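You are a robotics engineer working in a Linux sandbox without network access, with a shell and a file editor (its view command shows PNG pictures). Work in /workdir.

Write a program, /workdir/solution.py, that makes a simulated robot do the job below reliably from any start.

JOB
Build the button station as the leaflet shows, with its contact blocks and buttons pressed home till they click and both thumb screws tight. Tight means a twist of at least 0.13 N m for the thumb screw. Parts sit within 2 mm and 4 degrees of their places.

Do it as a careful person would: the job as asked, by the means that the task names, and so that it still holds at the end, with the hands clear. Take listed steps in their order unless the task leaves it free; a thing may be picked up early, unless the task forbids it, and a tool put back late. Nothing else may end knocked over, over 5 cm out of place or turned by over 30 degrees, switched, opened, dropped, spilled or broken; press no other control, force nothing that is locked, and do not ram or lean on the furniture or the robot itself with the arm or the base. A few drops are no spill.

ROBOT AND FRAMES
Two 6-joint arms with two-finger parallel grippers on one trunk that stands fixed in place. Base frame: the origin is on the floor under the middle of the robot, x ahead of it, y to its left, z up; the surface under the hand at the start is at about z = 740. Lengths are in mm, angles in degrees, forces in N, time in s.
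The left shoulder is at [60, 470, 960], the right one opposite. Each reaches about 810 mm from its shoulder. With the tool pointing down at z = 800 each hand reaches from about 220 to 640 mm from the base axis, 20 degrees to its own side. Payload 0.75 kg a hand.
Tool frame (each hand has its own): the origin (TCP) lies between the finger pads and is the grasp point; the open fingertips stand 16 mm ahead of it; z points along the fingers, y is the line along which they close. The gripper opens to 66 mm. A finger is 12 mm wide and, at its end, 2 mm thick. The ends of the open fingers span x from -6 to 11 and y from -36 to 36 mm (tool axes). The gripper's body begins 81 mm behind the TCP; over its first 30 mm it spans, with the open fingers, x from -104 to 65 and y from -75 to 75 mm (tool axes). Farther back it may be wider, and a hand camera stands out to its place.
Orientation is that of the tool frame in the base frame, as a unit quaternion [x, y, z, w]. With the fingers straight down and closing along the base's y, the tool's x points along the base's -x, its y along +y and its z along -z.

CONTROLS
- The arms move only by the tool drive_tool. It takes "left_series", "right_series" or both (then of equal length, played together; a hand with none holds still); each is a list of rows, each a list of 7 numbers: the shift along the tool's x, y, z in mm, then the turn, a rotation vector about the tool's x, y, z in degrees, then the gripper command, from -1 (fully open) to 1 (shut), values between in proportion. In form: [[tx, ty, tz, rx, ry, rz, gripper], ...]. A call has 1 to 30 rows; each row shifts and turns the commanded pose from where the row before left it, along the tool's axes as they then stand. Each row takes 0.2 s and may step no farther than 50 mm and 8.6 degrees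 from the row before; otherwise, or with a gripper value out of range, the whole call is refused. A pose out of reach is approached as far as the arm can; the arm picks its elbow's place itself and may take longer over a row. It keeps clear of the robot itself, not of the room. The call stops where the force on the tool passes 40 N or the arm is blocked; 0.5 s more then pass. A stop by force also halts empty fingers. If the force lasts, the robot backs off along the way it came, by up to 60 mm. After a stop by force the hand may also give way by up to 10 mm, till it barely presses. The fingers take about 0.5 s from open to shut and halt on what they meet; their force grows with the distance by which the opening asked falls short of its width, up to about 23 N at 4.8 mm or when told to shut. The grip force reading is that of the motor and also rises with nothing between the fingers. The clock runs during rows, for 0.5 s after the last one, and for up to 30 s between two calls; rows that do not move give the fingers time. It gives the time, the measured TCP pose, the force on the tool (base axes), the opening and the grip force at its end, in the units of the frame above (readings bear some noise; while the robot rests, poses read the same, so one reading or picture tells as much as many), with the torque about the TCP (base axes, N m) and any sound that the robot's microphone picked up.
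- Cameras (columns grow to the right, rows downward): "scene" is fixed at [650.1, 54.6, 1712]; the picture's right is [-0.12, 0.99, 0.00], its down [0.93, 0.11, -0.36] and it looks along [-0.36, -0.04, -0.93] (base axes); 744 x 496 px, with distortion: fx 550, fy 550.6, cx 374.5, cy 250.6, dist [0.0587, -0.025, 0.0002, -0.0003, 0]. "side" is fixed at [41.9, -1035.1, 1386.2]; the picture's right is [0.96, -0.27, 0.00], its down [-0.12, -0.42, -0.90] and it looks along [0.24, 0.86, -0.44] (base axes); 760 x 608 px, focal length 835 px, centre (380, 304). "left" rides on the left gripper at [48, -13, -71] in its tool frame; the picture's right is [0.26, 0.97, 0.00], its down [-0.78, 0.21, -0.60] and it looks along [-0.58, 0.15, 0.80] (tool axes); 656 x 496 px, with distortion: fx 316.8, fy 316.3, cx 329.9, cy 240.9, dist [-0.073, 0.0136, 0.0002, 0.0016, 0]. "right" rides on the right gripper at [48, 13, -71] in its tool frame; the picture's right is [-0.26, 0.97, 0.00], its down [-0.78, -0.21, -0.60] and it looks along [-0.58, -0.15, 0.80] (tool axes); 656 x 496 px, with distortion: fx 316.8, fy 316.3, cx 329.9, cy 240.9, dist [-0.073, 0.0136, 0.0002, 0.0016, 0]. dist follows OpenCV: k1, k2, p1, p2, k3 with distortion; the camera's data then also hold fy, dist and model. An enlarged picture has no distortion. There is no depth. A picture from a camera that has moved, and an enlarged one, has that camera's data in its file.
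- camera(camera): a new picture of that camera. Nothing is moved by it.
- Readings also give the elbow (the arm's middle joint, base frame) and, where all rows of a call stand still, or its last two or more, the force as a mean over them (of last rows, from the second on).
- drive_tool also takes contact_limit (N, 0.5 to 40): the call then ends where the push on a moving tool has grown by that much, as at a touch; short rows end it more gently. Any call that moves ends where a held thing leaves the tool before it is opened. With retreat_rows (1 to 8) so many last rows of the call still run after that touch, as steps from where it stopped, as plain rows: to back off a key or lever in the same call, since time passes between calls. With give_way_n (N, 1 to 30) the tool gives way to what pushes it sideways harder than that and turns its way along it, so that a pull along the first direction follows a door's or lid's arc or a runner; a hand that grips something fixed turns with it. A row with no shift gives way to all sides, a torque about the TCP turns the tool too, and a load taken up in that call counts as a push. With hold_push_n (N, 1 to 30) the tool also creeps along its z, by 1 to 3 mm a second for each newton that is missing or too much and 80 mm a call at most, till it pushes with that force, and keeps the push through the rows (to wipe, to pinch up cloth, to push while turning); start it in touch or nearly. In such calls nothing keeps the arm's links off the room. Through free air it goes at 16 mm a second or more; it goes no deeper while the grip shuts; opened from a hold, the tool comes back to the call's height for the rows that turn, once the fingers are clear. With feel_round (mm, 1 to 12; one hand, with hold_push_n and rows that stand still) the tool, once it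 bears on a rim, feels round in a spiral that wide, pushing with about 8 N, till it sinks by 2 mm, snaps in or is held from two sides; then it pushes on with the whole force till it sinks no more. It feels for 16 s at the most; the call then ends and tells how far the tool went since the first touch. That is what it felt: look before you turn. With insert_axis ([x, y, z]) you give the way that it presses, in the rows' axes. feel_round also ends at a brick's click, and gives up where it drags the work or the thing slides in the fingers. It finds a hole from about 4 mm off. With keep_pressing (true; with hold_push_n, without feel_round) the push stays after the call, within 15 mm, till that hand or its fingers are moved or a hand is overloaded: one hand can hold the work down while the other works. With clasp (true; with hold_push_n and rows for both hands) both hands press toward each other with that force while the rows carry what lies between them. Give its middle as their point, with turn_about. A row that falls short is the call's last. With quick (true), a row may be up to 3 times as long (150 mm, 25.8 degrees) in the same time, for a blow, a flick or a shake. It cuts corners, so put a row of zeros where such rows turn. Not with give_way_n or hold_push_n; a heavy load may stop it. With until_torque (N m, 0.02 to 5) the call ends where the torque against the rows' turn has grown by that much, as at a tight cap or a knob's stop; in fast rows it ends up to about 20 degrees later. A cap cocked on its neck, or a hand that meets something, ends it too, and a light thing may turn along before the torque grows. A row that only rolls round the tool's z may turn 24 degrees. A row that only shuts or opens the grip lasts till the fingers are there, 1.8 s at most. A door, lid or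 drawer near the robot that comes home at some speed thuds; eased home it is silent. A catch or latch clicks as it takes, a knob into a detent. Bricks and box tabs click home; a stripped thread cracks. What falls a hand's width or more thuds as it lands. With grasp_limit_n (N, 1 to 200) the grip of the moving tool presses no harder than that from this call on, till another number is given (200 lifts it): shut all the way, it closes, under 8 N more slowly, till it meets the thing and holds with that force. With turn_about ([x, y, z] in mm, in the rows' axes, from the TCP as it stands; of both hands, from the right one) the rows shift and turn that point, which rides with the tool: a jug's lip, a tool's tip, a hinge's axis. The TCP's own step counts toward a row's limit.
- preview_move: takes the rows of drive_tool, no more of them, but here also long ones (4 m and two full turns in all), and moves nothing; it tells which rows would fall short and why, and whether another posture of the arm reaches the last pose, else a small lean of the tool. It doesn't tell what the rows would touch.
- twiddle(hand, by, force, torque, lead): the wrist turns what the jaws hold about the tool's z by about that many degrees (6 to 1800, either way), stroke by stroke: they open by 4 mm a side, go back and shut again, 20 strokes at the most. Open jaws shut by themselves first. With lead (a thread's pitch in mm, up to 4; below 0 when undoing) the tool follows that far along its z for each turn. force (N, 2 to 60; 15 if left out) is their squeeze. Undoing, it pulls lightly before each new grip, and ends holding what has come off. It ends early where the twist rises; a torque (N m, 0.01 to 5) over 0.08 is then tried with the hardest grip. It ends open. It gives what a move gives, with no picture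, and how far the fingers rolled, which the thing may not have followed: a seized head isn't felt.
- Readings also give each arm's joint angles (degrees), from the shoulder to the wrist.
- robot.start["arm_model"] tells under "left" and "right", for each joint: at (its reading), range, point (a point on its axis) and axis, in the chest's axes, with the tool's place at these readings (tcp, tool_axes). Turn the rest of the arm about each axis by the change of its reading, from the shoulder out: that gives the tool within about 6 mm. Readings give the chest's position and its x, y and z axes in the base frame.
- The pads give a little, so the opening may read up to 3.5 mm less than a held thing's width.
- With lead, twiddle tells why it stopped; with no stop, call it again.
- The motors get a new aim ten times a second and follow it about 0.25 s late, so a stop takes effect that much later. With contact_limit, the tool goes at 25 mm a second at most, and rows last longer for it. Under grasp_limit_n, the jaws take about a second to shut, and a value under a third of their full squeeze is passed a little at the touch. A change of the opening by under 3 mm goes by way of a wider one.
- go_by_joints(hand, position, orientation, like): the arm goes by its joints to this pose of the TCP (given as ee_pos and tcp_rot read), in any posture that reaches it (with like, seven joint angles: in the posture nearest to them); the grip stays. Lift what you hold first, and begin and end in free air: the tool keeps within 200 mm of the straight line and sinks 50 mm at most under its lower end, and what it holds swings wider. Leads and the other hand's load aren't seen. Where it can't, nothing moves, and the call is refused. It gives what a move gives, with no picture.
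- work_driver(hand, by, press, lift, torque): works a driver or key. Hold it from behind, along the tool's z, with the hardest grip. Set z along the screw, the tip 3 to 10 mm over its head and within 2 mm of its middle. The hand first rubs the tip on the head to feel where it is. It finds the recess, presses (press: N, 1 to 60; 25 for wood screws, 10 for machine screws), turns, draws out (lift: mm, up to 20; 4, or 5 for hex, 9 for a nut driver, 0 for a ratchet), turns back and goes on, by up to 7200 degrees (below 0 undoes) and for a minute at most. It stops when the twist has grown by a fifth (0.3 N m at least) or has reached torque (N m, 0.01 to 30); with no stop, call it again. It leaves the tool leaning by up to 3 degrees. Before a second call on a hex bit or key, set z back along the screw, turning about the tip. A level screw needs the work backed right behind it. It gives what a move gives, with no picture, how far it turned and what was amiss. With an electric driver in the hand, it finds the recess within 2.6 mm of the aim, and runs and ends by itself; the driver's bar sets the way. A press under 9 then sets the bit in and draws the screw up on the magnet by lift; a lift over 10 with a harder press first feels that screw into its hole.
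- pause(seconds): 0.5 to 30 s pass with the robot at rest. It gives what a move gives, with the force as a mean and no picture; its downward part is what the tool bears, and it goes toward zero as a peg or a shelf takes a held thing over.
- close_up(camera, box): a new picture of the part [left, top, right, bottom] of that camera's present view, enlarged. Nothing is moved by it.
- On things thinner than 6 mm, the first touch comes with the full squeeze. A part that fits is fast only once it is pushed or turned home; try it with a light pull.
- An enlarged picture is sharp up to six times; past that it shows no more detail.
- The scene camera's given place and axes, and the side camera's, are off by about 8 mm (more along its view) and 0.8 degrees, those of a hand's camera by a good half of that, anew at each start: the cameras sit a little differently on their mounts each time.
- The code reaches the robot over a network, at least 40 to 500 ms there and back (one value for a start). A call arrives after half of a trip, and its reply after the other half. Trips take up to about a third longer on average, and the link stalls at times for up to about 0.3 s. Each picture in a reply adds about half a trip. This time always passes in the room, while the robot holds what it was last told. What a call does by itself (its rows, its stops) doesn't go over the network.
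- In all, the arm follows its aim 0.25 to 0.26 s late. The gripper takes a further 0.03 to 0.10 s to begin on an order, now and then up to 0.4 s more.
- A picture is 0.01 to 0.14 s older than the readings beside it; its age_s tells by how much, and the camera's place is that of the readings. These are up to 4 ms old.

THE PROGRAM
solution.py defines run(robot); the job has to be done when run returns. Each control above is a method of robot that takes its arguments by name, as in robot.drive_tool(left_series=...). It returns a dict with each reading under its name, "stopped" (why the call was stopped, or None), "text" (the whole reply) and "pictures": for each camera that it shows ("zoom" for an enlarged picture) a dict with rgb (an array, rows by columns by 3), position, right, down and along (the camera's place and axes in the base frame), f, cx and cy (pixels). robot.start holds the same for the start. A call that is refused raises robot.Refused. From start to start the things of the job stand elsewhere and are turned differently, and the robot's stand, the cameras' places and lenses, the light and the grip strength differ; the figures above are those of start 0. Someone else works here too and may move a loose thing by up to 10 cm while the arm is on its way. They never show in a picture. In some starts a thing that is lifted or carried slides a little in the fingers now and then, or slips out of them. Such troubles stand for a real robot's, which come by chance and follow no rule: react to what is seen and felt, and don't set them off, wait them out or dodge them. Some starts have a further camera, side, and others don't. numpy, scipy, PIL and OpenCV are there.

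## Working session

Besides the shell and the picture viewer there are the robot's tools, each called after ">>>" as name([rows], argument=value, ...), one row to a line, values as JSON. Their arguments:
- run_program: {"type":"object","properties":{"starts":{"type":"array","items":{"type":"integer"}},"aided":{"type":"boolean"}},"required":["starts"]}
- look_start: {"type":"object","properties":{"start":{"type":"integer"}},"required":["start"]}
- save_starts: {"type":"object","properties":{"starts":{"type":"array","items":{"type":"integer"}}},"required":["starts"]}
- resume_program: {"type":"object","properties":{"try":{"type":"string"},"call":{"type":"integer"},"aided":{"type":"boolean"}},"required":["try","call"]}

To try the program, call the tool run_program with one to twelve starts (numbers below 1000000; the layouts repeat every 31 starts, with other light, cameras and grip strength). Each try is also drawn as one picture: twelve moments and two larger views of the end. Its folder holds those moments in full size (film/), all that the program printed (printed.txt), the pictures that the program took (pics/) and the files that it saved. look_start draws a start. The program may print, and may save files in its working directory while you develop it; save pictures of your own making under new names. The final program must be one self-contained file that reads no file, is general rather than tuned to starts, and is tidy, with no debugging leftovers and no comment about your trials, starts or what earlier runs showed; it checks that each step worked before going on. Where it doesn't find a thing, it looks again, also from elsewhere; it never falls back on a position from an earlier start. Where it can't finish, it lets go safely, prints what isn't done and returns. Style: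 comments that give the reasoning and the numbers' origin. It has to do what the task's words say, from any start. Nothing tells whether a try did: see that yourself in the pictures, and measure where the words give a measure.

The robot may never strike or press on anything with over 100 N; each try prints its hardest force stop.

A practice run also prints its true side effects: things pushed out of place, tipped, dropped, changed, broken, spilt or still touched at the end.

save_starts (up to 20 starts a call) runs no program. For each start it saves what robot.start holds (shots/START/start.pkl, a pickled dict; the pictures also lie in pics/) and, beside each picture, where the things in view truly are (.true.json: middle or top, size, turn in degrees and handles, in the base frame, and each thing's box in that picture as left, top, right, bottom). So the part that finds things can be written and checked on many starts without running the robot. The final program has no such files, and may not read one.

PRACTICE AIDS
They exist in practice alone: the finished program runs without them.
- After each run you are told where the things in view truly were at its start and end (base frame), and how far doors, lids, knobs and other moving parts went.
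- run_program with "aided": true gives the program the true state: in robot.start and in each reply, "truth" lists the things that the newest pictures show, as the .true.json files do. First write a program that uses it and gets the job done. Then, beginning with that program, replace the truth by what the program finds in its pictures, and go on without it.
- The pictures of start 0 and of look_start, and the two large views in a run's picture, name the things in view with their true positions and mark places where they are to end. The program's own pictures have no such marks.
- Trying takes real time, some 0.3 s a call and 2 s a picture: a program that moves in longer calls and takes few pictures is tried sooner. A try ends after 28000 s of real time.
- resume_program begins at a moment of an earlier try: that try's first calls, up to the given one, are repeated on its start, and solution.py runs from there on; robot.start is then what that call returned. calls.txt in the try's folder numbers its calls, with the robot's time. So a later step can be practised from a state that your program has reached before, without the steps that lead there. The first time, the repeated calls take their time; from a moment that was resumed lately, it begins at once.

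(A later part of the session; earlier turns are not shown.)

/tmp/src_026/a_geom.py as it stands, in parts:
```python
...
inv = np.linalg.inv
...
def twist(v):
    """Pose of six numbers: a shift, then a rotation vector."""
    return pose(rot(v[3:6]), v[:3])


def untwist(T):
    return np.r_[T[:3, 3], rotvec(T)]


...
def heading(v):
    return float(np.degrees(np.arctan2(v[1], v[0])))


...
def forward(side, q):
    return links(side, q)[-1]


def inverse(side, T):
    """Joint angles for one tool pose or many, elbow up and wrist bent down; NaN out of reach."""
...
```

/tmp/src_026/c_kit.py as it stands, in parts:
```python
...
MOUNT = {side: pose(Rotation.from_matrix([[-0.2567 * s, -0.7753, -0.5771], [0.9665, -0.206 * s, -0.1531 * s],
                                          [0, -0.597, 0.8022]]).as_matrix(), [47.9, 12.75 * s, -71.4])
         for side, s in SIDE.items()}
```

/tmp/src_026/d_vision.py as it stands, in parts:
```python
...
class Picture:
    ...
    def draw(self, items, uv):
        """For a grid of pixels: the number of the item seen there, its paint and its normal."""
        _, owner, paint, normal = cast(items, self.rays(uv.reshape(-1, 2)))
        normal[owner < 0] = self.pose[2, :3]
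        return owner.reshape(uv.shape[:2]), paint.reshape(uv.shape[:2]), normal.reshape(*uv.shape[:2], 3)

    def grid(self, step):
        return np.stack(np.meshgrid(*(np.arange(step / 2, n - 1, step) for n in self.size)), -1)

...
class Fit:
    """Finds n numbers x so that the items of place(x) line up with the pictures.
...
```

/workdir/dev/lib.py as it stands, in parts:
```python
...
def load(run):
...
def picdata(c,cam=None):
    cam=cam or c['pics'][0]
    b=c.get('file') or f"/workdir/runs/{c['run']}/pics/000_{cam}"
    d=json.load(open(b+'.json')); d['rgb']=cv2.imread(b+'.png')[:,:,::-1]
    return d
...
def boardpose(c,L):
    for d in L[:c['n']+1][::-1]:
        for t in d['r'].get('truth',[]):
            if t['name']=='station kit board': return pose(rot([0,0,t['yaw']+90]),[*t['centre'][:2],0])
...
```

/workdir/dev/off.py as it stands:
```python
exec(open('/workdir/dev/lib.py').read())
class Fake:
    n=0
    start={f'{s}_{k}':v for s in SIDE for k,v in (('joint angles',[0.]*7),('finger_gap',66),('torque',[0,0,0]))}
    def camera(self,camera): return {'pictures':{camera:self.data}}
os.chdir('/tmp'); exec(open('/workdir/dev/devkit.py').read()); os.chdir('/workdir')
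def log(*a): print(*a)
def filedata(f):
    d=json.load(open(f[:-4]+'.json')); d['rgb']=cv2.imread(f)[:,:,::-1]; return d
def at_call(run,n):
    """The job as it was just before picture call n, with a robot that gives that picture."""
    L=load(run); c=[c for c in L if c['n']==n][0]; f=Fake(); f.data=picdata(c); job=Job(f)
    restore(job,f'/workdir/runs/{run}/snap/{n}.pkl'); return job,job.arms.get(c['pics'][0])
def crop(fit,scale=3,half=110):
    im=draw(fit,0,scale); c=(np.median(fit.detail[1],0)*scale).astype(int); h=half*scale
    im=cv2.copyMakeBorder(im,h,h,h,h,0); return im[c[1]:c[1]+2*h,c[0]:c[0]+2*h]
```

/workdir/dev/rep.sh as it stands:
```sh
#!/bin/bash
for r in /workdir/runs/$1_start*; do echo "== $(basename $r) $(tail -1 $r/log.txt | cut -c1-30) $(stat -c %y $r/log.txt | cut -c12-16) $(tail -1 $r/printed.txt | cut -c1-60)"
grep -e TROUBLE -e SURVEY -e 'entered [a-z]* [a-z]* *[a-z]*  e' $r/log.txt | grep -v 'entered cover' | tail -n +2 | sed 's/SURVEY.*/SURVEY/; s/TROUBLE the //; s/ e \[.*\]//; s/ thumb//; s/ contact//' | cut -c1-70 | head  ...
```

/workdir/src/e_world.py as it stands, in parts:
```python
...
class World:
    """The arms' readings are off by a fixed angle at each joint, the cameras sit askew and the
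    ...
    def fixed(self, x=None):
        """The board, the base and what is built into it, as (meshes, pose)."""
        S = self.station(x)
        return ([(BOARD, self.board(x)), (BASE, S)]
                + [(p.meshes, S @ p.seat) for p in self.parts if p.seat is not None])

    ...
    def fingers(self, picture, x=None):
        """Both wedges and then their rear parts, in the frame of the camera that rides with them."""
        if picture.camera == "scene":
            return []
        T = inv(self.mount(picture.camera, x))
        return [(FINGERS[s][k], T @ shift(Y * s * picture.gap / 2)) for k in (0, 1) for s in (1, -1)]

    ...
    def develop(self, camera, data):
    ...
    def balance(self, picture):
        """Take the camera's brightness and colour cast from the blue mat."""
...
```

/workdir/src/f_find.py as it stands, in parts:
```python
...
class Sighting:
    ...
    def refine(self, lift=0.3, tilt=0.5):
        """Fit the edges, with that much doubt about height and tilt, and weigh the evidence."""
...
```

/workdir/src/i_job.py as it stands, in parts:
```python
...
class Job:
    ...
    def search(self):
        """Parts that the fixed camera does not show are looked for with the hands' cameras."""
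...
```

>>> run_program(starts=[126,130,133,134,138,140,142,143,144,145,146,150], aided=true)

```text
start 126: the program ran to its end; ended at 971 s after 599 calls; force stops 0; side effects: none; picture: runs/027_start126/film.png
truly, at the start (base frame, mm): station cover middle [580.0, 70.0, 767.0], turned -90.0 degrees; white contact block middle [424.0, 381.0, 764.0], turned 37.0 degrees; green contact block middle [344.0, 144.0, 749.0], turned -152.0 degrees; blue contact block middle [533.0, 389.0, 764.0], turned 131.0 degrees; red contact block middle [547.0, 244.0, 764.0], turned 54.0 degrees; white button middle [527.0, -247.0, 763.0], turned 36.0 degrees; green button middle [385.0, -241.0, 763.0], turned -107.0 degrees; blue button middle [515.0, -89.0, 763.0], turned -109.0 degrees; red button middle [398.0, -155.0, 767.0], turned -90.0 degrees; thumb screw middle [608.0, 275.0, 759.0], turned 46.0 degrees; thumb screw middle [380.0, -114.0, 778.0], turned -55.0 degrees; station base middle [445.0, 79.0, 760.0], turned -90.0 degrees; station kit board middle [505.0, 70.0, 767.0], turned -90.0 degrees
truly, at the end (base frame, mm): station cover middle [440.0, 71.0, 783.0], turned -90.0 degrees; white contact block middle [441.0, 134.0, 768.0], turned -90.0 degrees; green contact block middle [441.0, 92.0, 768.0], turned 90.0 degrees; blue contact block middle [441.0, 50.0, 768.0], turned -90.0 degrees; red contact block middle [441.0, 8.0, 768.0], turned -90.0 degrees; white button middle [440.0, 134.0, 801.0], turned 21.0 degrees; green button middle [440.0, 92.0, 801.0], turned 178.0 degrees; blue button middle [440.0, 50.0, 802.0], turned -117.0 degrees; red button middle [440.0, 8.0, 806.0], turned 84.0 degrees; thumb screw middle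 [441.0, 172.0, 788.0], turned 9.0 degrees; thumb screw middle [441.0, -30.0, 788.0], turned 10.0 degrees
The button station is built.

start 130: the program ran to its end; ended at 1300 s after 656 calls; force stops 1, the hardest at 40 N; side effects: none; picture: runs/027_start130/film.png
truly, at the start (base frame, mm): station cover middle [530.0, 20.0, 767.0], turned -90.0 degrees; white contact block middle [278.0, 231.0, 749.0], turned 8.0 degrees; green contact block middle [306.0, 173.0, 762.0], turned 62.0 degrees; blue contact block middle [428.0, 395.0, 755.0], turned 22.0 degrees; red contact block middle [282.0, 50.0, 749.0], turned -77.0 degrees; white button middle [569.0, -267.0, 763.0], turned -54.0 degrees; green button middle [457.0, 24.0, 763.0], turned -159.0 degrees; blue button middle [353.0, -272.0, 763.0], turned 135.0 degrees; red button middle [377.0, -165.0, 767.0], turned 8.0 degrees; thumb screw middle [528.0, 286.0, 759.0], turned 158.0 degrees; thumb screw middle [462.0, -19.0, 759.0], turned -13.0 degrees; station base middle [395.0, 29.0, 760.0], turned -90.0 degrees; station kit board middle [455.0, 20.0, 767.0], turned -90.0 degrees
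truly, at the end (base frame, mm): station cover middle [394.0, 19.0, 783.0], turned -90.0 degrees; white contact block middle [395.0, 82.0, 768.0], turned 90.0 degrees; green contact block middle [394.0, 40.0, 768.0], turned 90.0 degrees; blue contact block middle [394.0, -2.0, 768.0], turned -90.0 degrees; red contact block middle [394.0, -44.0, 768.0], turned 90.0 degrees; white button middle [395.0, 82.0, 801.0], turned 34.0 degrees; green button middle [395.0, 40.0, 801.0], turned -116.0 degrees; blue button middle [394.0, -2.0, 802.0], turned -90.0 degrees; red button middle [394.0, -44.0, 806.0], turned -69.0 degrees; thumb screw middle [395.0, 120.0, 788.0], turned 25.0 degrees; thumb screw middle [394.0, -82.0, 788.0], turned 26.0 degrees
The button station is built.

start 133: the program ran to its end; ended at 67 s after 25 calls; force stops 0; side effects: none; picture: runs/027_start133/film.png
truly, at the start (base frame, mm): station cover middle [549.0, -153.0, 767.0], turned 107.0 degrees; white contact block middle [404.0, 116.0, 764.0], turned 9.0 degrees; green contact block middle [355.0, 127.0, 764.0], turned 176.0 degrees; blue contact block middle [560.0, 164.0, 764.0], turned -123.0 degrees; red contact block middle [310.0, 229.0, 749.0], turned 166.0 degrees; white button middle [286.0, -16.0, 754.0], turned 74.0 degrees; green button middle [247.0, -317.0, 754.0], turned 155.0 degrees; blue button middle [457.0, -196.0, 763.0], turned -101.0 degrees; red button middle [334.0, -260.0, 767.0], turned 96.0 degrees; thumb screw middle [528.0, 14.0, 759.0], turned -124.0 degrees; thumb screw middle [462.0, -527.0, 747.0], turned -124.0 degrees; station base middle [395.0, -121.0, 760.0], turned -90.0 degrees; station kit board middle [455.0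, -130.0, 767.0], turned -90.0 degrees
truly, at the end (base frame, mm): station cover middle [549.0, -153.0, 767.0], turned 107.0 degrees; white contact block middle [404.0, 116.0, 764.0], turned 9.0 degrees; green contact block middle [355.0, 127.0, 764.0], turned 176.0 degrees; blue contact block middle [560.0, 164.0, 764.0], turned -123.0 degrees; red contact block middle [310.0, 229.0, 749.0], turned 166.0 degrees; white button middle [286.0, -16.0, 754.0], turned 74.0 degrees; green button middle [247.0, -317.0, 754.0], turned 155.0 degrees; blue button middle [457.0, -196.0, 763.0], turned -101.0 degrees; red button middle [334.0, -260.0, 767.0], turned 96.0 degrees; thumb screw middle [528.0, 14.0, 759.0], turned -124.0 degrees; thumb screw middle [462.0, -527.0, 747.0], turned -124.0 degrees
Given up: the left hand's camera does not make out the board.
Not done: red contact block, blue contact block, green contact block, white contact block, cover, first thumb screw, second thumb screw, red button, blue button, green button, white button.

start 134: the program ran to its end; ended at 1194 s after 653 calls; force stops 0; side effects: none; picture: runs/027_start134/film.png
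truly, at the start (base frame, mm): station cover middle [530.0, 120.0, 767.0], turned -90.0 degrees; white contact block middle [360.0, 432.0, 764.0], turned 2.0 degrees; green contact block middle [594.0, 200.0, 764.0], turned 170.0 degrees; blue contact block middle [433.0, 308.0, 764.0], turned -45.0 degrees; red contact block middle [456.0, 205.0, 764.0], turned -147.0 degrees; white button middle [465.0, 103.0, 763.0], turned -96.0 degrees; green button middle [332.0, -81.0, 763.0], turned -54.0 degrees; blue button middle [391.0, -213.0, 754.0], turned -83.0 degrees; red button middle [387.0, -147.0, 767.0], turned 125.0 degrees; thumb screw middle [466.0, 40.0, 759.0], turned 120.0 degrees; thumb screw middle [320.0, 69.0, 752.0], turned -62.0 degrees; station base middle [395.0, 129.0, 760.0], turned -90.0 degrees; station kit board middle [455.0, 120.0, 767.0], turned -90.0 degrees
truly, at the end (base frame, mm): station cover middle [395.0, 119.0, 783.0], turned -90.0 degrees; white contact block middle [395.0, 182.0, 768.0], turned -90.0 degrees; green contact block middle [395.0, 140.0, 768.0], turned 89.0 degrees; blue contact block middle [395.0, 98.0, 768.0], turned -90.0 degrees; red contact block middle [395.0, 56.0, 768.0], turned 90.0 degrees; white button middle [395.0, 182.0, 802.0], turned -19.0 degrees; green button middle [395.0, 140.0, 801.0], turned -161.0 degrees; blue button middle [395.0, 98.0, 801.0], turned 68.0 degrees; red button middle [395.0, 55.0, 806.0], turned -77.0 degrees; thumb screw middle [395.0, 220.0, 788.0], turned 39.0 degrees; thumb screw middle [395.0, 18.0, 788.0], turned 65.0 degrees
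The button station is built.

start 138: the program crashed; ended at 941 s after 615 calls; force stops 0; side effects: bs head white is still touched; picture: runs/027_start138/film.png
truly, at the start (base frame, mm): station cover middle [510.0, -3.0, 767.0], turned 88.0 degrees; white contact block middle [336.0, -20.0, 764.0], turned -26.0 degrees; green contact block middle [445.0, 325.0, 764.0], turned 121.0 degrees; blue contact block middle [513.0, 237.0, 764.0], turned 161.0 degrees; red contact block middle [349.0, 269.0, 764.0], turned 83.0 degrees; white button middle [591.0, -208.0, 763.0], turned 18.0 degrees; green button middle [320.0, -273.0, 763.0], turned 64.0 degrees; blue button middle [256.0, -146.0, 754.0], turned 45.0 degrees; red button middle [525.0, -249.0, 767.0], turned 101.0 degrees; thumb screw middle [418.0, 384.0, 747.0], turned -76.0 degrees; thumb screw middle [308.0, -361.0, 750.0], turned 104.0 degrees; station base middle [395.0, 29.0, 760.0], turned -90.0 degrees; station kit board middle [455.0, 20.0, 767.0], turned -90.0 degrees
truly, at the end (base frame, mm): station cover middle [393.0, 22.0, 783.0], turned -90.0 degrees; white contact block middle [393.0, 85.0, 768.0], turned -91.0 degrees; green contact block middle [393.0, 43.0, 768.0], turned 89.0 degrees; blue contact block middle [392.0, 1.0, 768.0], turned -90.0 degrees; red contact block middle [392.0, -41.0, 768.0], turned 90.0 degrees; white button middle [392.0, 83.0, 821.0], turned 46.0 degrees; green button middle [393.0, 43.0, 801.0], turned -58.0 degrees; blue button middle [392.0, 1.0, 801.0], turned 151.0 degrees; red button middle [392.0, -41.0, 805.0], turned 145.0 degrees; thumb screw middle [393.0, 123.0, 788.0], turned 139.0 degrees; thumb screw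 middle [392.0, -79.0, 788.0], turned 109.0 degrees; station base middle [392.0, 31.0, 760.0], turned -90.0 degrees; station kit board middle [453.0, 22.0, 767.0], turned -90.0 degrees; button station leaflet middle [773.0, 12.0, 873.0], turned -86.0 degrees
  r = _umath_linalg.det(a, signature=signature)
Traceback (most recent call last):
  File "solution.py", line 2265, in run
    _REC[0]=Recorder(robot); _run(_REC[0]); log('END cpu',round(_t.process_time()))
                             ~~~~^^^^^^^^^
  File "solution.py", line 2179, in run
    job.build()
    ~~~~~~~~~^^
  File "solution.py", line 2154, in build
    self.advance([p for p in parts if not p.done])
    ~~~~~~~~~~~~^^^^^^^^^^^^^^^^^^^^^^^^^^^^^^^^^^
  File "solution.py", line 2119, in advance
    (self.stand if part.kind is SCREW else self.enter)(arm, seat)
    ~~~~~~~~~~~~~~~~~~~~~~~~~~~~~~~~~~~~~~~~~~~~~~~~~~^^^^^^^^^^^
  File "solution.py", line 1909, in enter
    arm.bear([(error @ T @ arm.hold, force) for T, force in steps], apply(inv(arm.hold), corner))
    ~~~~~~~~^^^^^^^^^^^^^^^^^^^^^^^^^^^^^^^^^^^^^^^^^^^^^^^^^^^^^^^^^^^^^^^^^^^^^^^^^^^^^^^^^^^^^
  File "solution.py", line 1510, in bear
    pushes.append(self.rates(path[-1], point)[:3].T @ force * np.degrees(1) / self.STIFFNESS)
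                  ~~~~~~~~~~^^^^^^^^^^^^^^^^^
  File "solution.py", line 1475, in rates
    return np.column_stack([np.r_[T[:3, 3] - here[:3, 3], rotvec(T @ inv(here))] for T in near]) * 100
                                                          ~~~~~~^^^^^^^^^^^^^^^
  File "solution.py", line 37, in rotvec
    return Rotation.from_matrix(R[:3, :3]).as_rotvec(degrees=True)
           ~~~~~~~~~~~~~~~~~~~~^^^^^^^^^^^
  File "scipy/spatial/transform/_rotation.pyx", line 1159, in scipy.spatial.transform._rotation.Rotation.from_matrix
numpy.linalg.LinAlgError: SVD did not converge

start 140: the program ran to its end; ended at 925 s after 530 calls; force stops 0; side effects: none; picture: runs/027_start140/film.png
truly, at the start (base frame, mm): station cover middle [530.0, -30.0, 767.0], turned -90.0 degrees; white contact block middle [303.0, 333.0, 755.0], turned 19.0 degrees; green contact block middle [485.0, 123.0, 764.0], turned -79.0 degrees; blue contact block middle [498.0, 221.0, 764.0], turned 85.0 degrees; red contact block middle [484.0, 168.0, 764.0], turned -135.0 degrees; white button middle [303.0, -238.0, 754.0], turned 176.0 degrees; green button middle [656.0, -291.0, 754.0], turned 84.0 degrees; blue button middle [364.0, -428.0, 754.0], turned 144.0 degrees; red button middle [395.0, -257.0, 767.0], turned -4.0 degrees; thumb screw middle [458.0, 236.0, 759.0], turned -176.0 degrees; thumb screw middle [384.0, -322.0, 759.0], turned 53.0 degrees; station base middle [395.0, -21.0, 760.0], turned -90.0 degrees; station kit board middle [455.0, -30.0, 767.0], turned -90.0 degrees
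truly, at the end (base frame, mm): station cover middle [395.0, -29.0, 783.0], turned -90.0 degrees; white contact block middle [394.0, 33.0, 768.0], turned -90.0 degrees; green contact block middle [394.0, -9.0, 768.0], turned -90.0 degrees; blue contact block middle [394.0, -51.0, 768.0], turned -90.0 degrees; red contact block middle [394.0, -93.0, 768.0], turned -90.0 degrees; white button middle [395.0, 34.0, 802.0], turned -58.0 degrees; green button middle [395.0, -8.0, 801.0], turned 112.0 degrees; blue button middle [395.0, -50.0, 801.0], turned 113.0 degrees; red button middle [394.0, -92.0, 806.0], turned -80.0 degrees; thumb screw middle [394.0, 71.0, 788.0], turned 67.0 degrees; thumb screw middle [394.0, -131.0, 788.0], turned 38.0 degrees
The button station is built.

start 142: the program ran to its end; ended at 1185 s after 622 calls; force stops 0; side effects: none; picture: runs/027_start142/film.png
truly, at the start (base frame, mm): station cover middle [478.0, -86.0, 767.0], turned -89.0 degrees; white contact block middle [405.0, 154.0, 764.0], turned -99.0 degrees; green contact block middle [562.0, 91.0, 764.0], turned 147.0 degrees; blue contact block middle [357.0, 89.0, 764.0], turned -33.0 degrees; red contact block middle [378.0, 264.0, 755.0], turned -53.0 degrees; white button middle [493.0, -441.0, 763.0], turned -128.0 degrees; green button middle [317.0, -397.0, 763.0], turned 54.0 degrees; blue button middle [583.0, -212.0, 763.0], turned 159.0 degrees; red button middle [303.0, -343.0, 758.0], turned -173.0 degrees; thumb screw middle [337.0, 48.0, 778.0], turned -62.0 degrees; thumb screw middle [328.0, -525.0, 747.0], turned 121.0 degrees; station base middle [395.0, -121.0, 760.0], turned -90.0 degrees; station kit board middle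 [455.0, -130.0, 767.0], turned -90.0 degrees
truly, at the end (base frame, mm): station cover middle [396.0, -129.0, 783.0], turned -90.0 degrees; white contact block middle [396.0, -66.0, 768.0], turned -90.0 degrees; green contact block middle [395.0, -108.0, 768.0], turned -90.0 degrees; blue contact block middle [395.0, -150.0, 768.0], turned -91.0 degrees; red contact block middle [395.0, -192.0, 768.0], turned -90.0 degrees; white button middle [396.0, -66.0, 801.0], turned 124.0 degrees; green button middle [396.0, -108.0, 802.0], turned 31.0 degrees; blue button middle [395.0, -150.0, 802.0], turned 30.0 degrees; red button middle [395.0, -192.0, 806.0], turned 136.0 degrees; thumb screw middle [396.0, -28.0, 788.0], turned -115.0 degrees; thumb screw middle [395.0, -230.0, 788.0], turned 170.0 degrees
The button station is built.

start 143: the program ran to its end; ended at 854 s after 537 calls; force stops 0; side effects: none; picture: runs/027_start143/film.png
truly, at the start (base frame, mm): station cover middle [530.0, 70.0, 767.0], turned -90.0 degrees; white contact block middle [331.0, 145.0, 764.0], turned 30.0 degrees; green contact block middle [467.0, 448.0, 755.0], turned 56.0 degrees; blue contact block middle [559.0, 369.0, 764.0], turned -42.0 degrees; red contact block middle [279.0, 201.0, 755.0], turned -12.0 degrees; white button middle [482.0, -194.0, 763.0], turned -13.0 degrees; green button middle [431.0, -218.0, 763.0], turned -130.0 degrees; blue button middle [292.0, -242.0, 754.0], turned 83.0 degrees; red button middle [383.0, -320.0, 758.0], turned -7.0 degrees; thumb screw middle [420.0, 325.0, 759.0], turned 27.0 degrees; thumb screw middle [538.0, -199.0, 759.0], turned -157.0 degrees; station base middle [395.0, 79.0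, 760.0], turned -90.0 degrees; station kit board middle [455.0, 70.0, 767.0], turned -90.0 degrees
truly, at the end (base frame, mm): station cover middle [395.0, 69.0, 783.0], turned -90.0 degrees; white contact block middle [395.0, 132.0, 768.0], turned 90.0 degrees; green contact block middle [395.0, 90.0, 768.0], turned -90.0 degrees; blue contact block middle [395.0, 48.0, 768.0], turned -90.0 degrees; red contact block middle [395.0, 6.0, 768.0], turned 90.0 degrees; white button middle [395.0, 132.0, 802.0], turned -133.0 degrees; green button middle [395.0, 90.0, 801.0], turned 83.0 degrees; blue button middle [395.0, 48.0, 802.0], turned 33.0 degrees; red button middle [395.0, 6.0, 805.0], turned 30.0 degrees; thumb screw middle [395.0, 170.0, 788.0], turned 66.0 degrees; thumb screw middle [395.0, -32.0, 788.0], turned 35.0 degrees
The button station is built.

start 144: the program ran to its end; ended at 1284 s after 821 calls; force stops 0; side effects: none; picture: runs/027_start144/film.png
truly, at the start (base frame, mm): station cover middle [588.0, 40.0, 767.0], turned 109.0 degrees; white contact block middle [615.0, 361.0, 755.0], turned -18.0 degrees; green contact block middle [593.0, 252.0, 764.0], turned 62.0 degrees; blue contact block middle [333.0, 140.0, 749.0], turned 114.0 degrees; red contact block middle [422.0, 422.0, 755.0], turned -120.0 degrees; white button middle [463.0, -372.0, 754.0], turned -141.0 degrees; green button middle [313.0, -217.0, 754.0], turned -127.0 degrees; blue button middle [473.0, -225.0, 763.0], turned -23.0 degrees; red button middle [459.0, -290.0, 767.0], turned 121.0 degrees; thumb screw middle [526.0, 288.0, 759.0], turned -161.0 degrees; thumb screw middle [606.0, -274.0, 760.0], turned 17.0 degrees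; station base middle [445.0, 29.0, 760.0], turned -90.0 degrees; station kit board middle [505.0, 20.0, 767.0], turned -90.0 degrees
truly, at the end (base frame, mm): station cover middle [447.0, 19.0, 783.0], turned -90.0 degrees; white contact block middle [446.0, 82.0, 768.0], turned 90.0 degrees; green contact block middle [446.0, 40.0, 768.0], turned 90.0 degrees; blue contact block middle [446.0, -2.0, 768.0], turned 90.0 degrees; red contact block middle [446.0, -44.0, 768.0], turned 90.0 degrees; white button middle [447.0, 82.0, 803.0], turned 166.0 degrees; green button middle [447.0, 40.0, 801.0], turned 104.0 degrees; blue button middle [447.0, -3.0, 802.0], turned 141.0 degrees; red button middle [447.0, -44.0, 806.0], turned -37.0 degrees; thumb screw middle [446.0, 120.0, 788.0], turned 31.0 degrees; thumb screw middle [446.0, -82.0, 788.0], turned 65.0 degrees
The button station is built.

start 145: the program ran to its end; ended at 1372 s after 442 calls; force stops 18, the hardest at 66 N; side effects: none; picture: runs/027_start145/film.png
truly, at the start (base frame, mm): station cover middle [530.0, 70.0, 767.0], turned -90.0 degrees; white contact block middle [286.0, 234.0, 755.0], turned 107.0 degrees; green contact block middle [566.0, 355.0, 764.0], turned -114.0 degrees; blue contact block middle [467.0, 92.0, 764.0], turned 173.0 degrees; red contact block middle [535.0, 295.0, 764.0], turned 151.0 degrees; white button middle [526.0, -89.0, 763.0], turned 53.0 degrees; green button middle [334.0, -214.0, 763.0], turned -19.0 degrees; blue button middle [319.0, -96.0, 763.0], turned 92.0 degrees; red button middle [500.0, -214.0, 767.0], turned -117.0 degrees; thumb screw middle [455.0, 336.0, 759.0], turned -148.0 degrees; thumb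 screw middle [586.0, -20.0, 759.0], turned 2.0 degrees; station base middle [395.0, 79.0, 760.0], turned -90.0 degrees; station kit board middle [455.0, 70.0, 767.0], turned -90.0 degrees
truly, at the end (base frame, mm): station cover middle [530.0, 70.0, 767.0], turned -90.0 degrees; white contact block middle [286.0, 234.0, 755.0], turned 107.0 degrees; green contact block middle [394.0, 92.0, 768.0], turned -90.0 degrees; blue contact block middle [394.0, 50.0, 768.0], turned 90.0 degrees; red contact block middle [394.0, 8.0, 768.0], turned 90.0 degrees; white button middle [526.0, -89.0, 763.0], turned 53.0 degrees; green button middle [334.0, -214.0, 763.0], turned -19.0 degrees; blue button middle [319.0, -96.0, 763.0], turned 92.0 degrees; red button middle [500.0, -214.0, 767.0], turned -117.0 degrees; thumb screw middle [455.0, 336.0, 759.0], turned -148.0 degrees; thumb screw middle [586.0, -20.0, 759.0], turned 2.0 degrees
Given up: too much went wrong.
Not done: white contact block, cover, first thumb screw, second thumb screw, red button, blue button, green button, white button.

start 146: the program ran to its end; ended at 1119 s after 670 calls; force stops 0; side effects: none; picture: runs/027_start146/film.png
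truly, at the start (base frame, mm): station cover middle [530.0, 70.0, 767.0], turned -90.0 degrees; white contact block middle [356.0, 322.0, 764.0], turned -154.0 degrees; green contact block middle [318.0, 158.0, 764.0], turned -12.0 degrees; blue contact block middle [550.0, 379.0, 764.0], turned 2.0 degrees; red contact block middle [283.0, 232.0, 749.0], turned 5.0 degrees; white button middle [366.0, -249.0, 763.0], turned -59.0 degrees; green button middle [575.0, -150.0, 763.0], turned -6.0 degrees; blue button middle [512.0, -117.0, 763.0], turned -9.0 degrees; red button middle [516.0, -183.0, 767.0], turned -41.0 degrees; thumb screw middle [499.0, 254.0, 759.0], turned 11.0 degrees; thumb screw middle [452.0, 98.0, 759.0], turned 19.0 degrees; station base middle [395.0, 79.0, 760.0], turned -90.0 degrees; station kit board middle [455.0, 70.0, 767.0], turned -90.0 degrees
truly, at the end (base frame, mm): station cover middle [395.0, 71.0, 783.0], turned -90.0 degrees; white contact block middle [395.0, 133.0, 768.0], turned 90.0 degrees; green contact block middle [395.0, 91.0, 768.0], turned -90.0 degrees; blue contact block middle [395.0, 49.0, 768.0], turned -90.0 degrees; red contact block middle [395.0, 7.0, 768.0], turned -90.0 degrees; white button middle [395.0, 133.0, 801.0], turned -145.0 degrees; green button middle [395.0, 91.0, 802.0], turned 71.0 degrees; blue button middle [396.0, 50.0, 802.0], turned 67.0 degrees; red button middle [396.0, 8.0, 806.0], turned 57.0 degrees; thumb screw middle [395.0, -31.0, 788.0], turned 67.0 degrees; thumb screw middle [395.0, 171.0, 788.0], turned 66.0 degrees
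The button station is built.

start 150: the program ran to its end; ended at 1283 s after 711 calls; force stops 0; side effects: none; picture: runs/027_start150/film.png
truly, at the start (base frame, mm): station cover middle [530.0, -180.0, 767.0], turned -90.0 degrees; white contact block middle [528.0, 129.0, 764.0], turned 179.0 degrees; green contact block middle [439.0, 113.0, 764.0], turned -123.0 degrees; blue contact block middle [320.0, -164.0, 764.0], turned -30.0 degrees; red contact block middle [341.0, 171.0, 749.0], turned -105.0 degrees; white button middle [256.0, -268.0, 754.0], turned -13.0 degrees; green button middle [482.0, -366.0, 763.0], turned -88.0 degrees; blue button middle [297.0, -456.0, 754.0], turned -24.0 degrees; red button middle [655.0, -218.0, 760.0], turned 8.0 degrees; thumb screw middle [477.0, -146.0, 759.0], turned 175.0 degrees; thumb screw middle [331.0, -341.0, 759.0], turned 136.0 degrees; station base middle [395.0, -171.0, 760.0], turned -90.0 degrees; station kit board middle [455.0, -180.0, 767.0], turned -90.0 degrees
truly, at the end (base frame, mm): station cover middle [394.0, -180.0, 783.0], turned -90.0 degrees; white contact block middle [394.0, -117.0, 768.0], turned 90.0 degrees; green contact block middle [394.0, -159.0, 768.0], turned 90.0 degrees; blue contact block middle [394.0, -201.0, 768.0], turned -90.0 degrees; red contact block middle [394.0, -243.0, 768.0], turned -90.0 degrees; white button middle [394.0, -117.0, 801.0], turned -10.0 degrees; green button middle [394.0, -159.0, 802.0], turned 154.0 degrees; blue button middle [394.0, -201.0, 802.0], turned -116.0 degrees; red button middle [394.0, -243.0, 806.0], turned -65.0 degrees; thumb screw middle [394.0, -79.0, 788.0], turned -41.0 degrees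; thumb screw middle [394.0, -281.0, 788.0], turned 35.0 degrees
The button station is built.
```

```bash
cd /workdir; bash dev/rep.sh 027 12; cat runs/027_start133/log.txt | cut -c1-170
```

```text
== 027_start126 [599] END cpu 186 02:40 The button station is built.

== 027_start130 [656] END cpu 263 02:45 The button station is built.
[65] red block has left the jaws;[78] SURVEY;[570] entered white button  z 0.3;[613] green button has left the jaws;[626] SURVEY;
== 027_start133 [25] END cpu 12 02:17 Not done: red contact block, blue contact block, green conta

== 027_start134 [653] END cpu 178 02:43 The button station is built.
[93] green block has slid in the jaws;[162] first screw has missed its hole;[176] first screw has missed its hole;[190] first screw has missed its hole;[202] first screw has missed its hole;[575] entered green button  z 0.2;[621] entered blue button  z 2.2;
== 027_start138 [615] aim [0.8 2.  3.6] [ 0.8  02:39 numpy.linalg.LinAlgError: SVD did not converge
[136] cover has missed its place;[148] cover has missed its place;[160] cover has missed its place;[172] cover has missed its place;[519] entered green button  z 1.5;
== 027_start140 [530] END cpu 149 02:37 The button station is built.
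[282] first screw has missed its hole;[302] first screw has missed its hole;[517] entered green button  z 2.1;
== 027_start142 [622] END cpu 206 02:43 The button station is built.
[164] cover does not stand in its place;[362] second screw has missed its hole;[376] second screw has missed its hole;[388] second screw has missed its hole;[543] entered white button  z 1.3;
== 027_start143 [537] END cpu 139 02:37 The button station is built.
[299] second screw has missed its hole;[503] entered green button  z 0.5;
== 027_start144 [821] END cpu 225 02:45 The button station is built.
[415] first screw does not come tight;[808] entered green button  z 2.3;
== 027_start145 [442] END cpu 846 02:52 Not done: white contact block, cover, first thumb screw, sec
[94] white block is not where it was;[108] SURVEY;[112] white block is not where it was;[126] SURVEY;[130] white block is not where it was;[144] SURVEY;[148] white block is not where it was;[162] SURVEY;[166] white block is not where it was;[180] SURVEY;[184] white block is not where it was;[198] SURVEY;
== 027_start146 [670] END cpu 205 02:43 The button station is built.
[171] second screw has missed its hole;[189] second screw has missed its hole;[211] second screw has missed its hole;[223] second screw has missed its hole;[391] first screw has slid in the jaws;[601] jaws did not close on the green button as they should;[609] green button is not where it was;[623] SURVEY;[657] entered white button  z 0.9;
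== 027_start150 [711] END cpu 283 02:46 The button station is built.
[37] SURVEY;[637] entered white button  z 3.0;
[3] learn scene  True sup 0.61 n 596 chi 6.0 moved [ -1.   -0.9 -10.2   0.1   0.4  -0.2] board [ 454.9 -126.3    0.     0.4    0.4   -0. ] 0.9s
[3] learn left fingers True sup 0.39 n 103 chi 0.6 moved [-1.1  2.7  0.7 -0.  -0.1 -0. ] board [ 454.9 -126.3    0.     0.4    0.4   -0. ] 0.6s
[3] learn left  True sup 0.65 n 750 chi 14.2 moved [ 1.7 -4.7 15.6 -2.2  0.8  2. ] board [ 455.4 -130.4    0.5    0.1    0.1   -0. ] 1.1s
[6] learn left fingers True sup 0.39 n 104 chi 0.2 moved [ 0.2  0.1  0.1  0.  -0.1 -0. ] board [ 455.5 -130.1    0.5    0.1    0.1   -0. ] 0.2s
[6] learn left  True sup 0.68 n 837 chi 36.8 moved [ 9.5  7.1  4.2  0.2  0.8 -3.2] board [ 456.6 -126.     3.8    0.    -0.1   -0. ] 1.2s
[8] learn left fingers False sup 0.28 n 104 chi 0.0 moved [ 0. -0.  0.  0. -0.  0.] board [ 456.6 -126.     3.8    0.    -0.1   -0. ] 0.1s
[8] learn left  False sup 0.66 n 739 chi 62.2 moved [ 0. -0.  0.  0. -0.  0.] board [ 456.6 -126.     3.8    0.    -0.1   -0. ] 0.9s
[11] learn left fingers True sup 0.39 n 104 chi 0.0 moved [-0.1 -0.  -0.   0.  -0.   0. ] board [ 456.6 -126.     3.8    0.    -0.1   -0. ] 0.1s
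[11] learn left  True sup 0.73 n 818 chi 19.2 moved [-2.7 -0.1 -1.1  0.4 -0.3  0.3] board [ 459.3 -125.     3.6   -0.    -0.1   -0. ] 1.0s
[14] learn left fingers False sup 0.28 n 106 chi 0.0 moved [-0. -0.  0. -0. -0.  0.] board [ 459.3 -125.     3.6   -0.    -0.1   -0. ] 0.1s
[14] learn left  False sup 0.67 n 742 chi 60.4 moved [-0. -0.  0. -0. -0.  0.] board [ 459.3 -125.     3.6   -0.    -0.1   -0. ] 0.9s
[16] learn left fingers True sup 0.33 n 106 chi 0.0 moved [ 0. -0.  0. -0. -0.  0.] board [ 459.3 -125.     3.6   -0.    -0.1   -0. ] 0.1s
[16] learn left  False sup 0.66 n 692 chi 86.7 moved [ 0.  0. -0.  0.  0. -0.] board [ 459.3 -125.     3.6   -0.    -0.1   -0. ] 1.0s
[18] learn left fingers False sup 0.30 n 106 chi 0.0 moved [ 0. -0.  0. -0.  0.  0.] board [ 459.3 -125.     3.6   -0.    -0.1   -0. ] 0.1s
[18] learn left  False sup 0.67 n 732 chi 57.9 moved [ 0. -0.  0. -0.  0.  0.] board [ 459.3 -125.     3.6   -0.    -0.1   -0. ] 0.8s
[25] END cpu 12
```

```bash
cd /workdir; cat > /tmp/p3.py <<'E'
exec(open('/workdir/dev/off.py').read())
def log(*a): pass
def freecam(run,calls,side):
    L=load(run); W=boardpose(L[3],L); out=[]; fits=[]
    for n in calls:
        job,_=at_call(run,n if n else calls[1]); w=job.world; w.gaps[side]=66.
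        w.x[:3]=[*W[:2,3],heading(W[:3,0])]; w.x[3:6]=0
        p=w.develop(side,picdata(L[n],side)); p.pose=p.told; w.balance(p)
        d=np.array([12,12,12,3,3,3.])
        def place(z): 
            C=inv(p.told@twist(z*d)); return [[(m,C@T) for m,T in w.fixed()]+w.fingers(p)]
        f=Fit([p],place,6,2,spacing=8).search().refine((20,12,8,5,3)); fits.append(f)
        T=p.told@twist(f.x*d); q=inverse(side,T@inv(MOUNT[side]))
        out.append((p.q,T)); print(n,p.q.round(),'sup',round(f.support,2),'dq',(q-p.q).round(2),'cam',(f.x*d).round(1))
    return out,fits
from scipy.optimize import least_squares
def solve(out,side):
    def res(x):
        r=[untwist(inv(forward(side,q+x[:6])@MOUNT[side]@twist(x[6:]))@T)/[.6,.6,.6,.15,.15,.15] for q,T in out]
        return np.r_[np.concatenate(r),x/np.array(World.ARM_DOUBT)/3]
    s=least_squares(res,np.zeros(12)); print('x',s.x.round(2)); print((s.fun[:-12].reshape(-1,6)*[.6,.6,.6,.15,.15,.15]).round(1))
if __name__=='__main__':
    out,fits=freecam('027_start133',[0,6,8,11,14,16,18],'left'); solve(out,'left'); grid([draw(f) for f in fits[:6]],3,sc=.8)
E
OMP_NUM_THREADS=1 python /tmp/p3.py
```

```text
0 [57. 41. 47.  0. 93. 57.] sup 0.65 dq [-0.29  1.24  0.18 -2.7  -0.5  -2.12] cam [ 2.1 -1.2 16.9 -2.2  0.4  2.4]
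6 [  51.   44.   54.   -3.   57. -166.] sup 0.67 dq [ 1.36  1.36  0.45 -3.22 -0.68 -0.12] cam [ 7.9 -0.7 17.2  0.1 -3.8  1.2]
8 [ 57.  53.  36. -21.  92. -86.] sup 0.65 dq [ 1.02  3.98 -4.71 -2.74  1.83 -1.26] cam [ 5.2  4.1 12.9  2.9 -1.   1.5]
11 [ 48.  45.  52.   8.  58. 164.] sup 0.71 dq [ 1.2   0.78  1.53 -2.88 -1.4  -0.77] cam [ 7.4 -2.3 18.7 -1.1 -3.5  1.3]
14 [ 57.  53.  34. -21.  93. -86.] sup 0.67 dq [ 0.99  4.22 -5.2  -2.76  2.04 -1.36] cam [ 5.   3.9 13.   2.8 -0.9  1.4]
16 [ 49.  33.  75.   3.  71. -33.] sup 0.67 dq [ 0.76  3.57 -3.86 -2.67  1.36 -1.1 ] cam [ 5.1  1.9 15.3  1.9 -0.   3.4]
18 [ 57.  53.  35. -21.  93. -86.] sup 0.67 dq [ 1.02  4.2  -5.16 -2.75  2.05 -1.33] cam [ 5.1  4.1 13.   2.9 -0.9  1.4]
x [ 0.74  1.39 -1.46 -2.72  1.05 -1.17  3.27  1.86 10.52  0.03 -0.05 -0.04]
[[-0.1  0.7  0.8  0.   0.   0. ]
 [ 0.2 -0.1  0.2 -0.1 -0.  -0.1]
 [ 0.2  0.1 -0.3  0.  -0.   0.1]
 [ 0.1 -0.6 -0.1 -0.   0.  -0.1]
 [ 0.2 -0.1 -0.3  0.  -0.   0.1]
 [-0.9 -0.1 -0.   0.   0.  -0.1]
 [ 0.2  0.2 -0.2  0.  -0.   0. ]]
```

View /workdir/view/a.png

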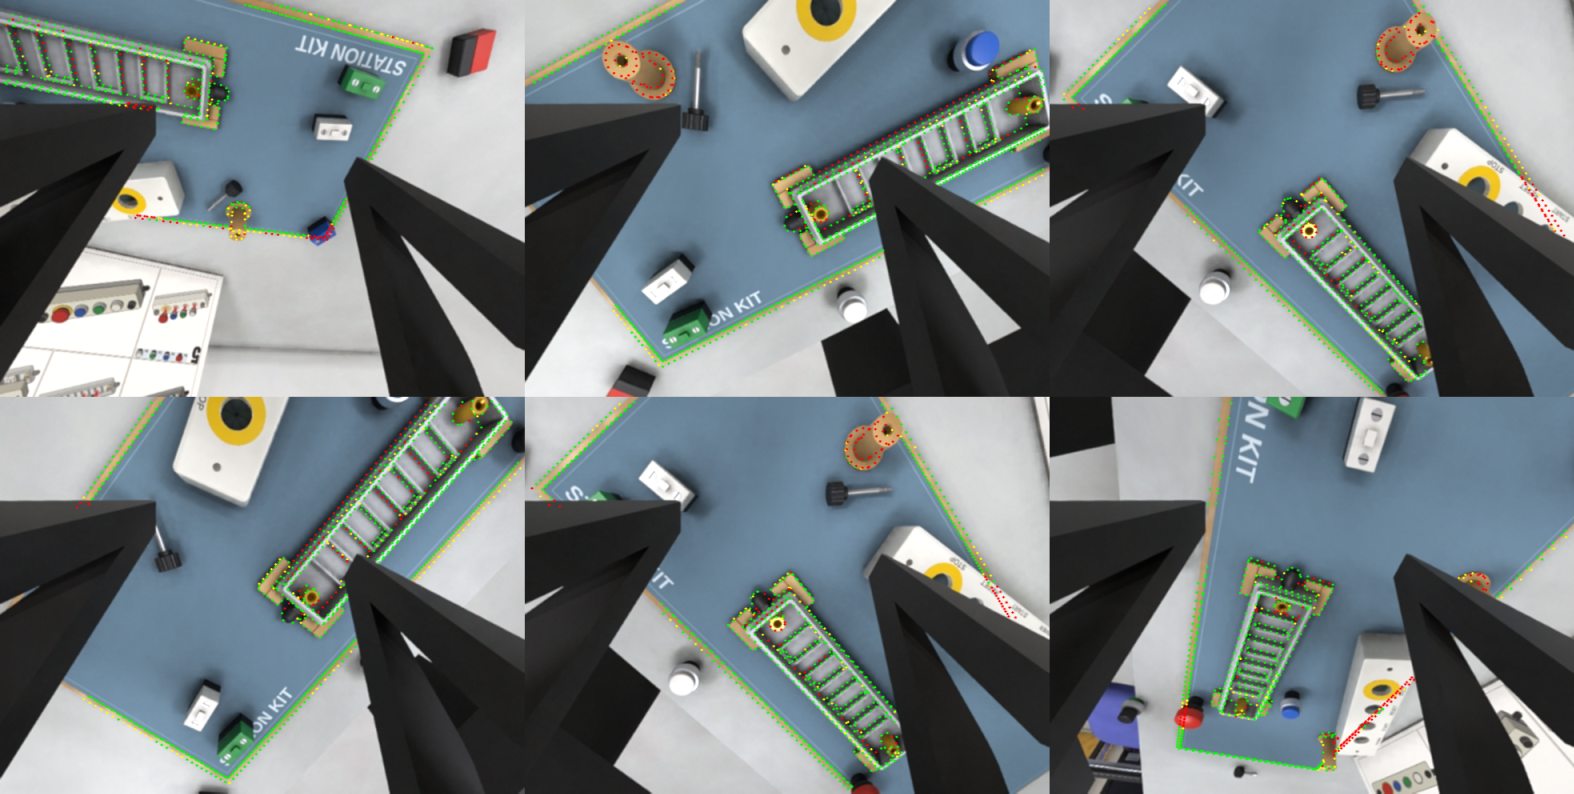

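```bash
cd /workdir; ls; wc -l src/*.py solution.py; ls runs | tail -15
```

```text
__pycache__
dev
pics
runs
shots
solution.py
src
start0
view
   133 src/a_geom.py
   104 src/b_mesh.py
   134 src/c_kit.py
   230 src/d_vision.py
   167 src/e_world.py
   254 src/f_find.py
   304 src/g_plan.py
   269 src/h_arm.py
   590 src/i_job.py
  2265 solution.py
  4450 total
026_start93
026_start97
026_start98
027_start126
027_start130
027_start133
027_start134
027_start138
027_start140
027_start142
027_start143
027_start144
027_start145
027_start146
027_start150
```

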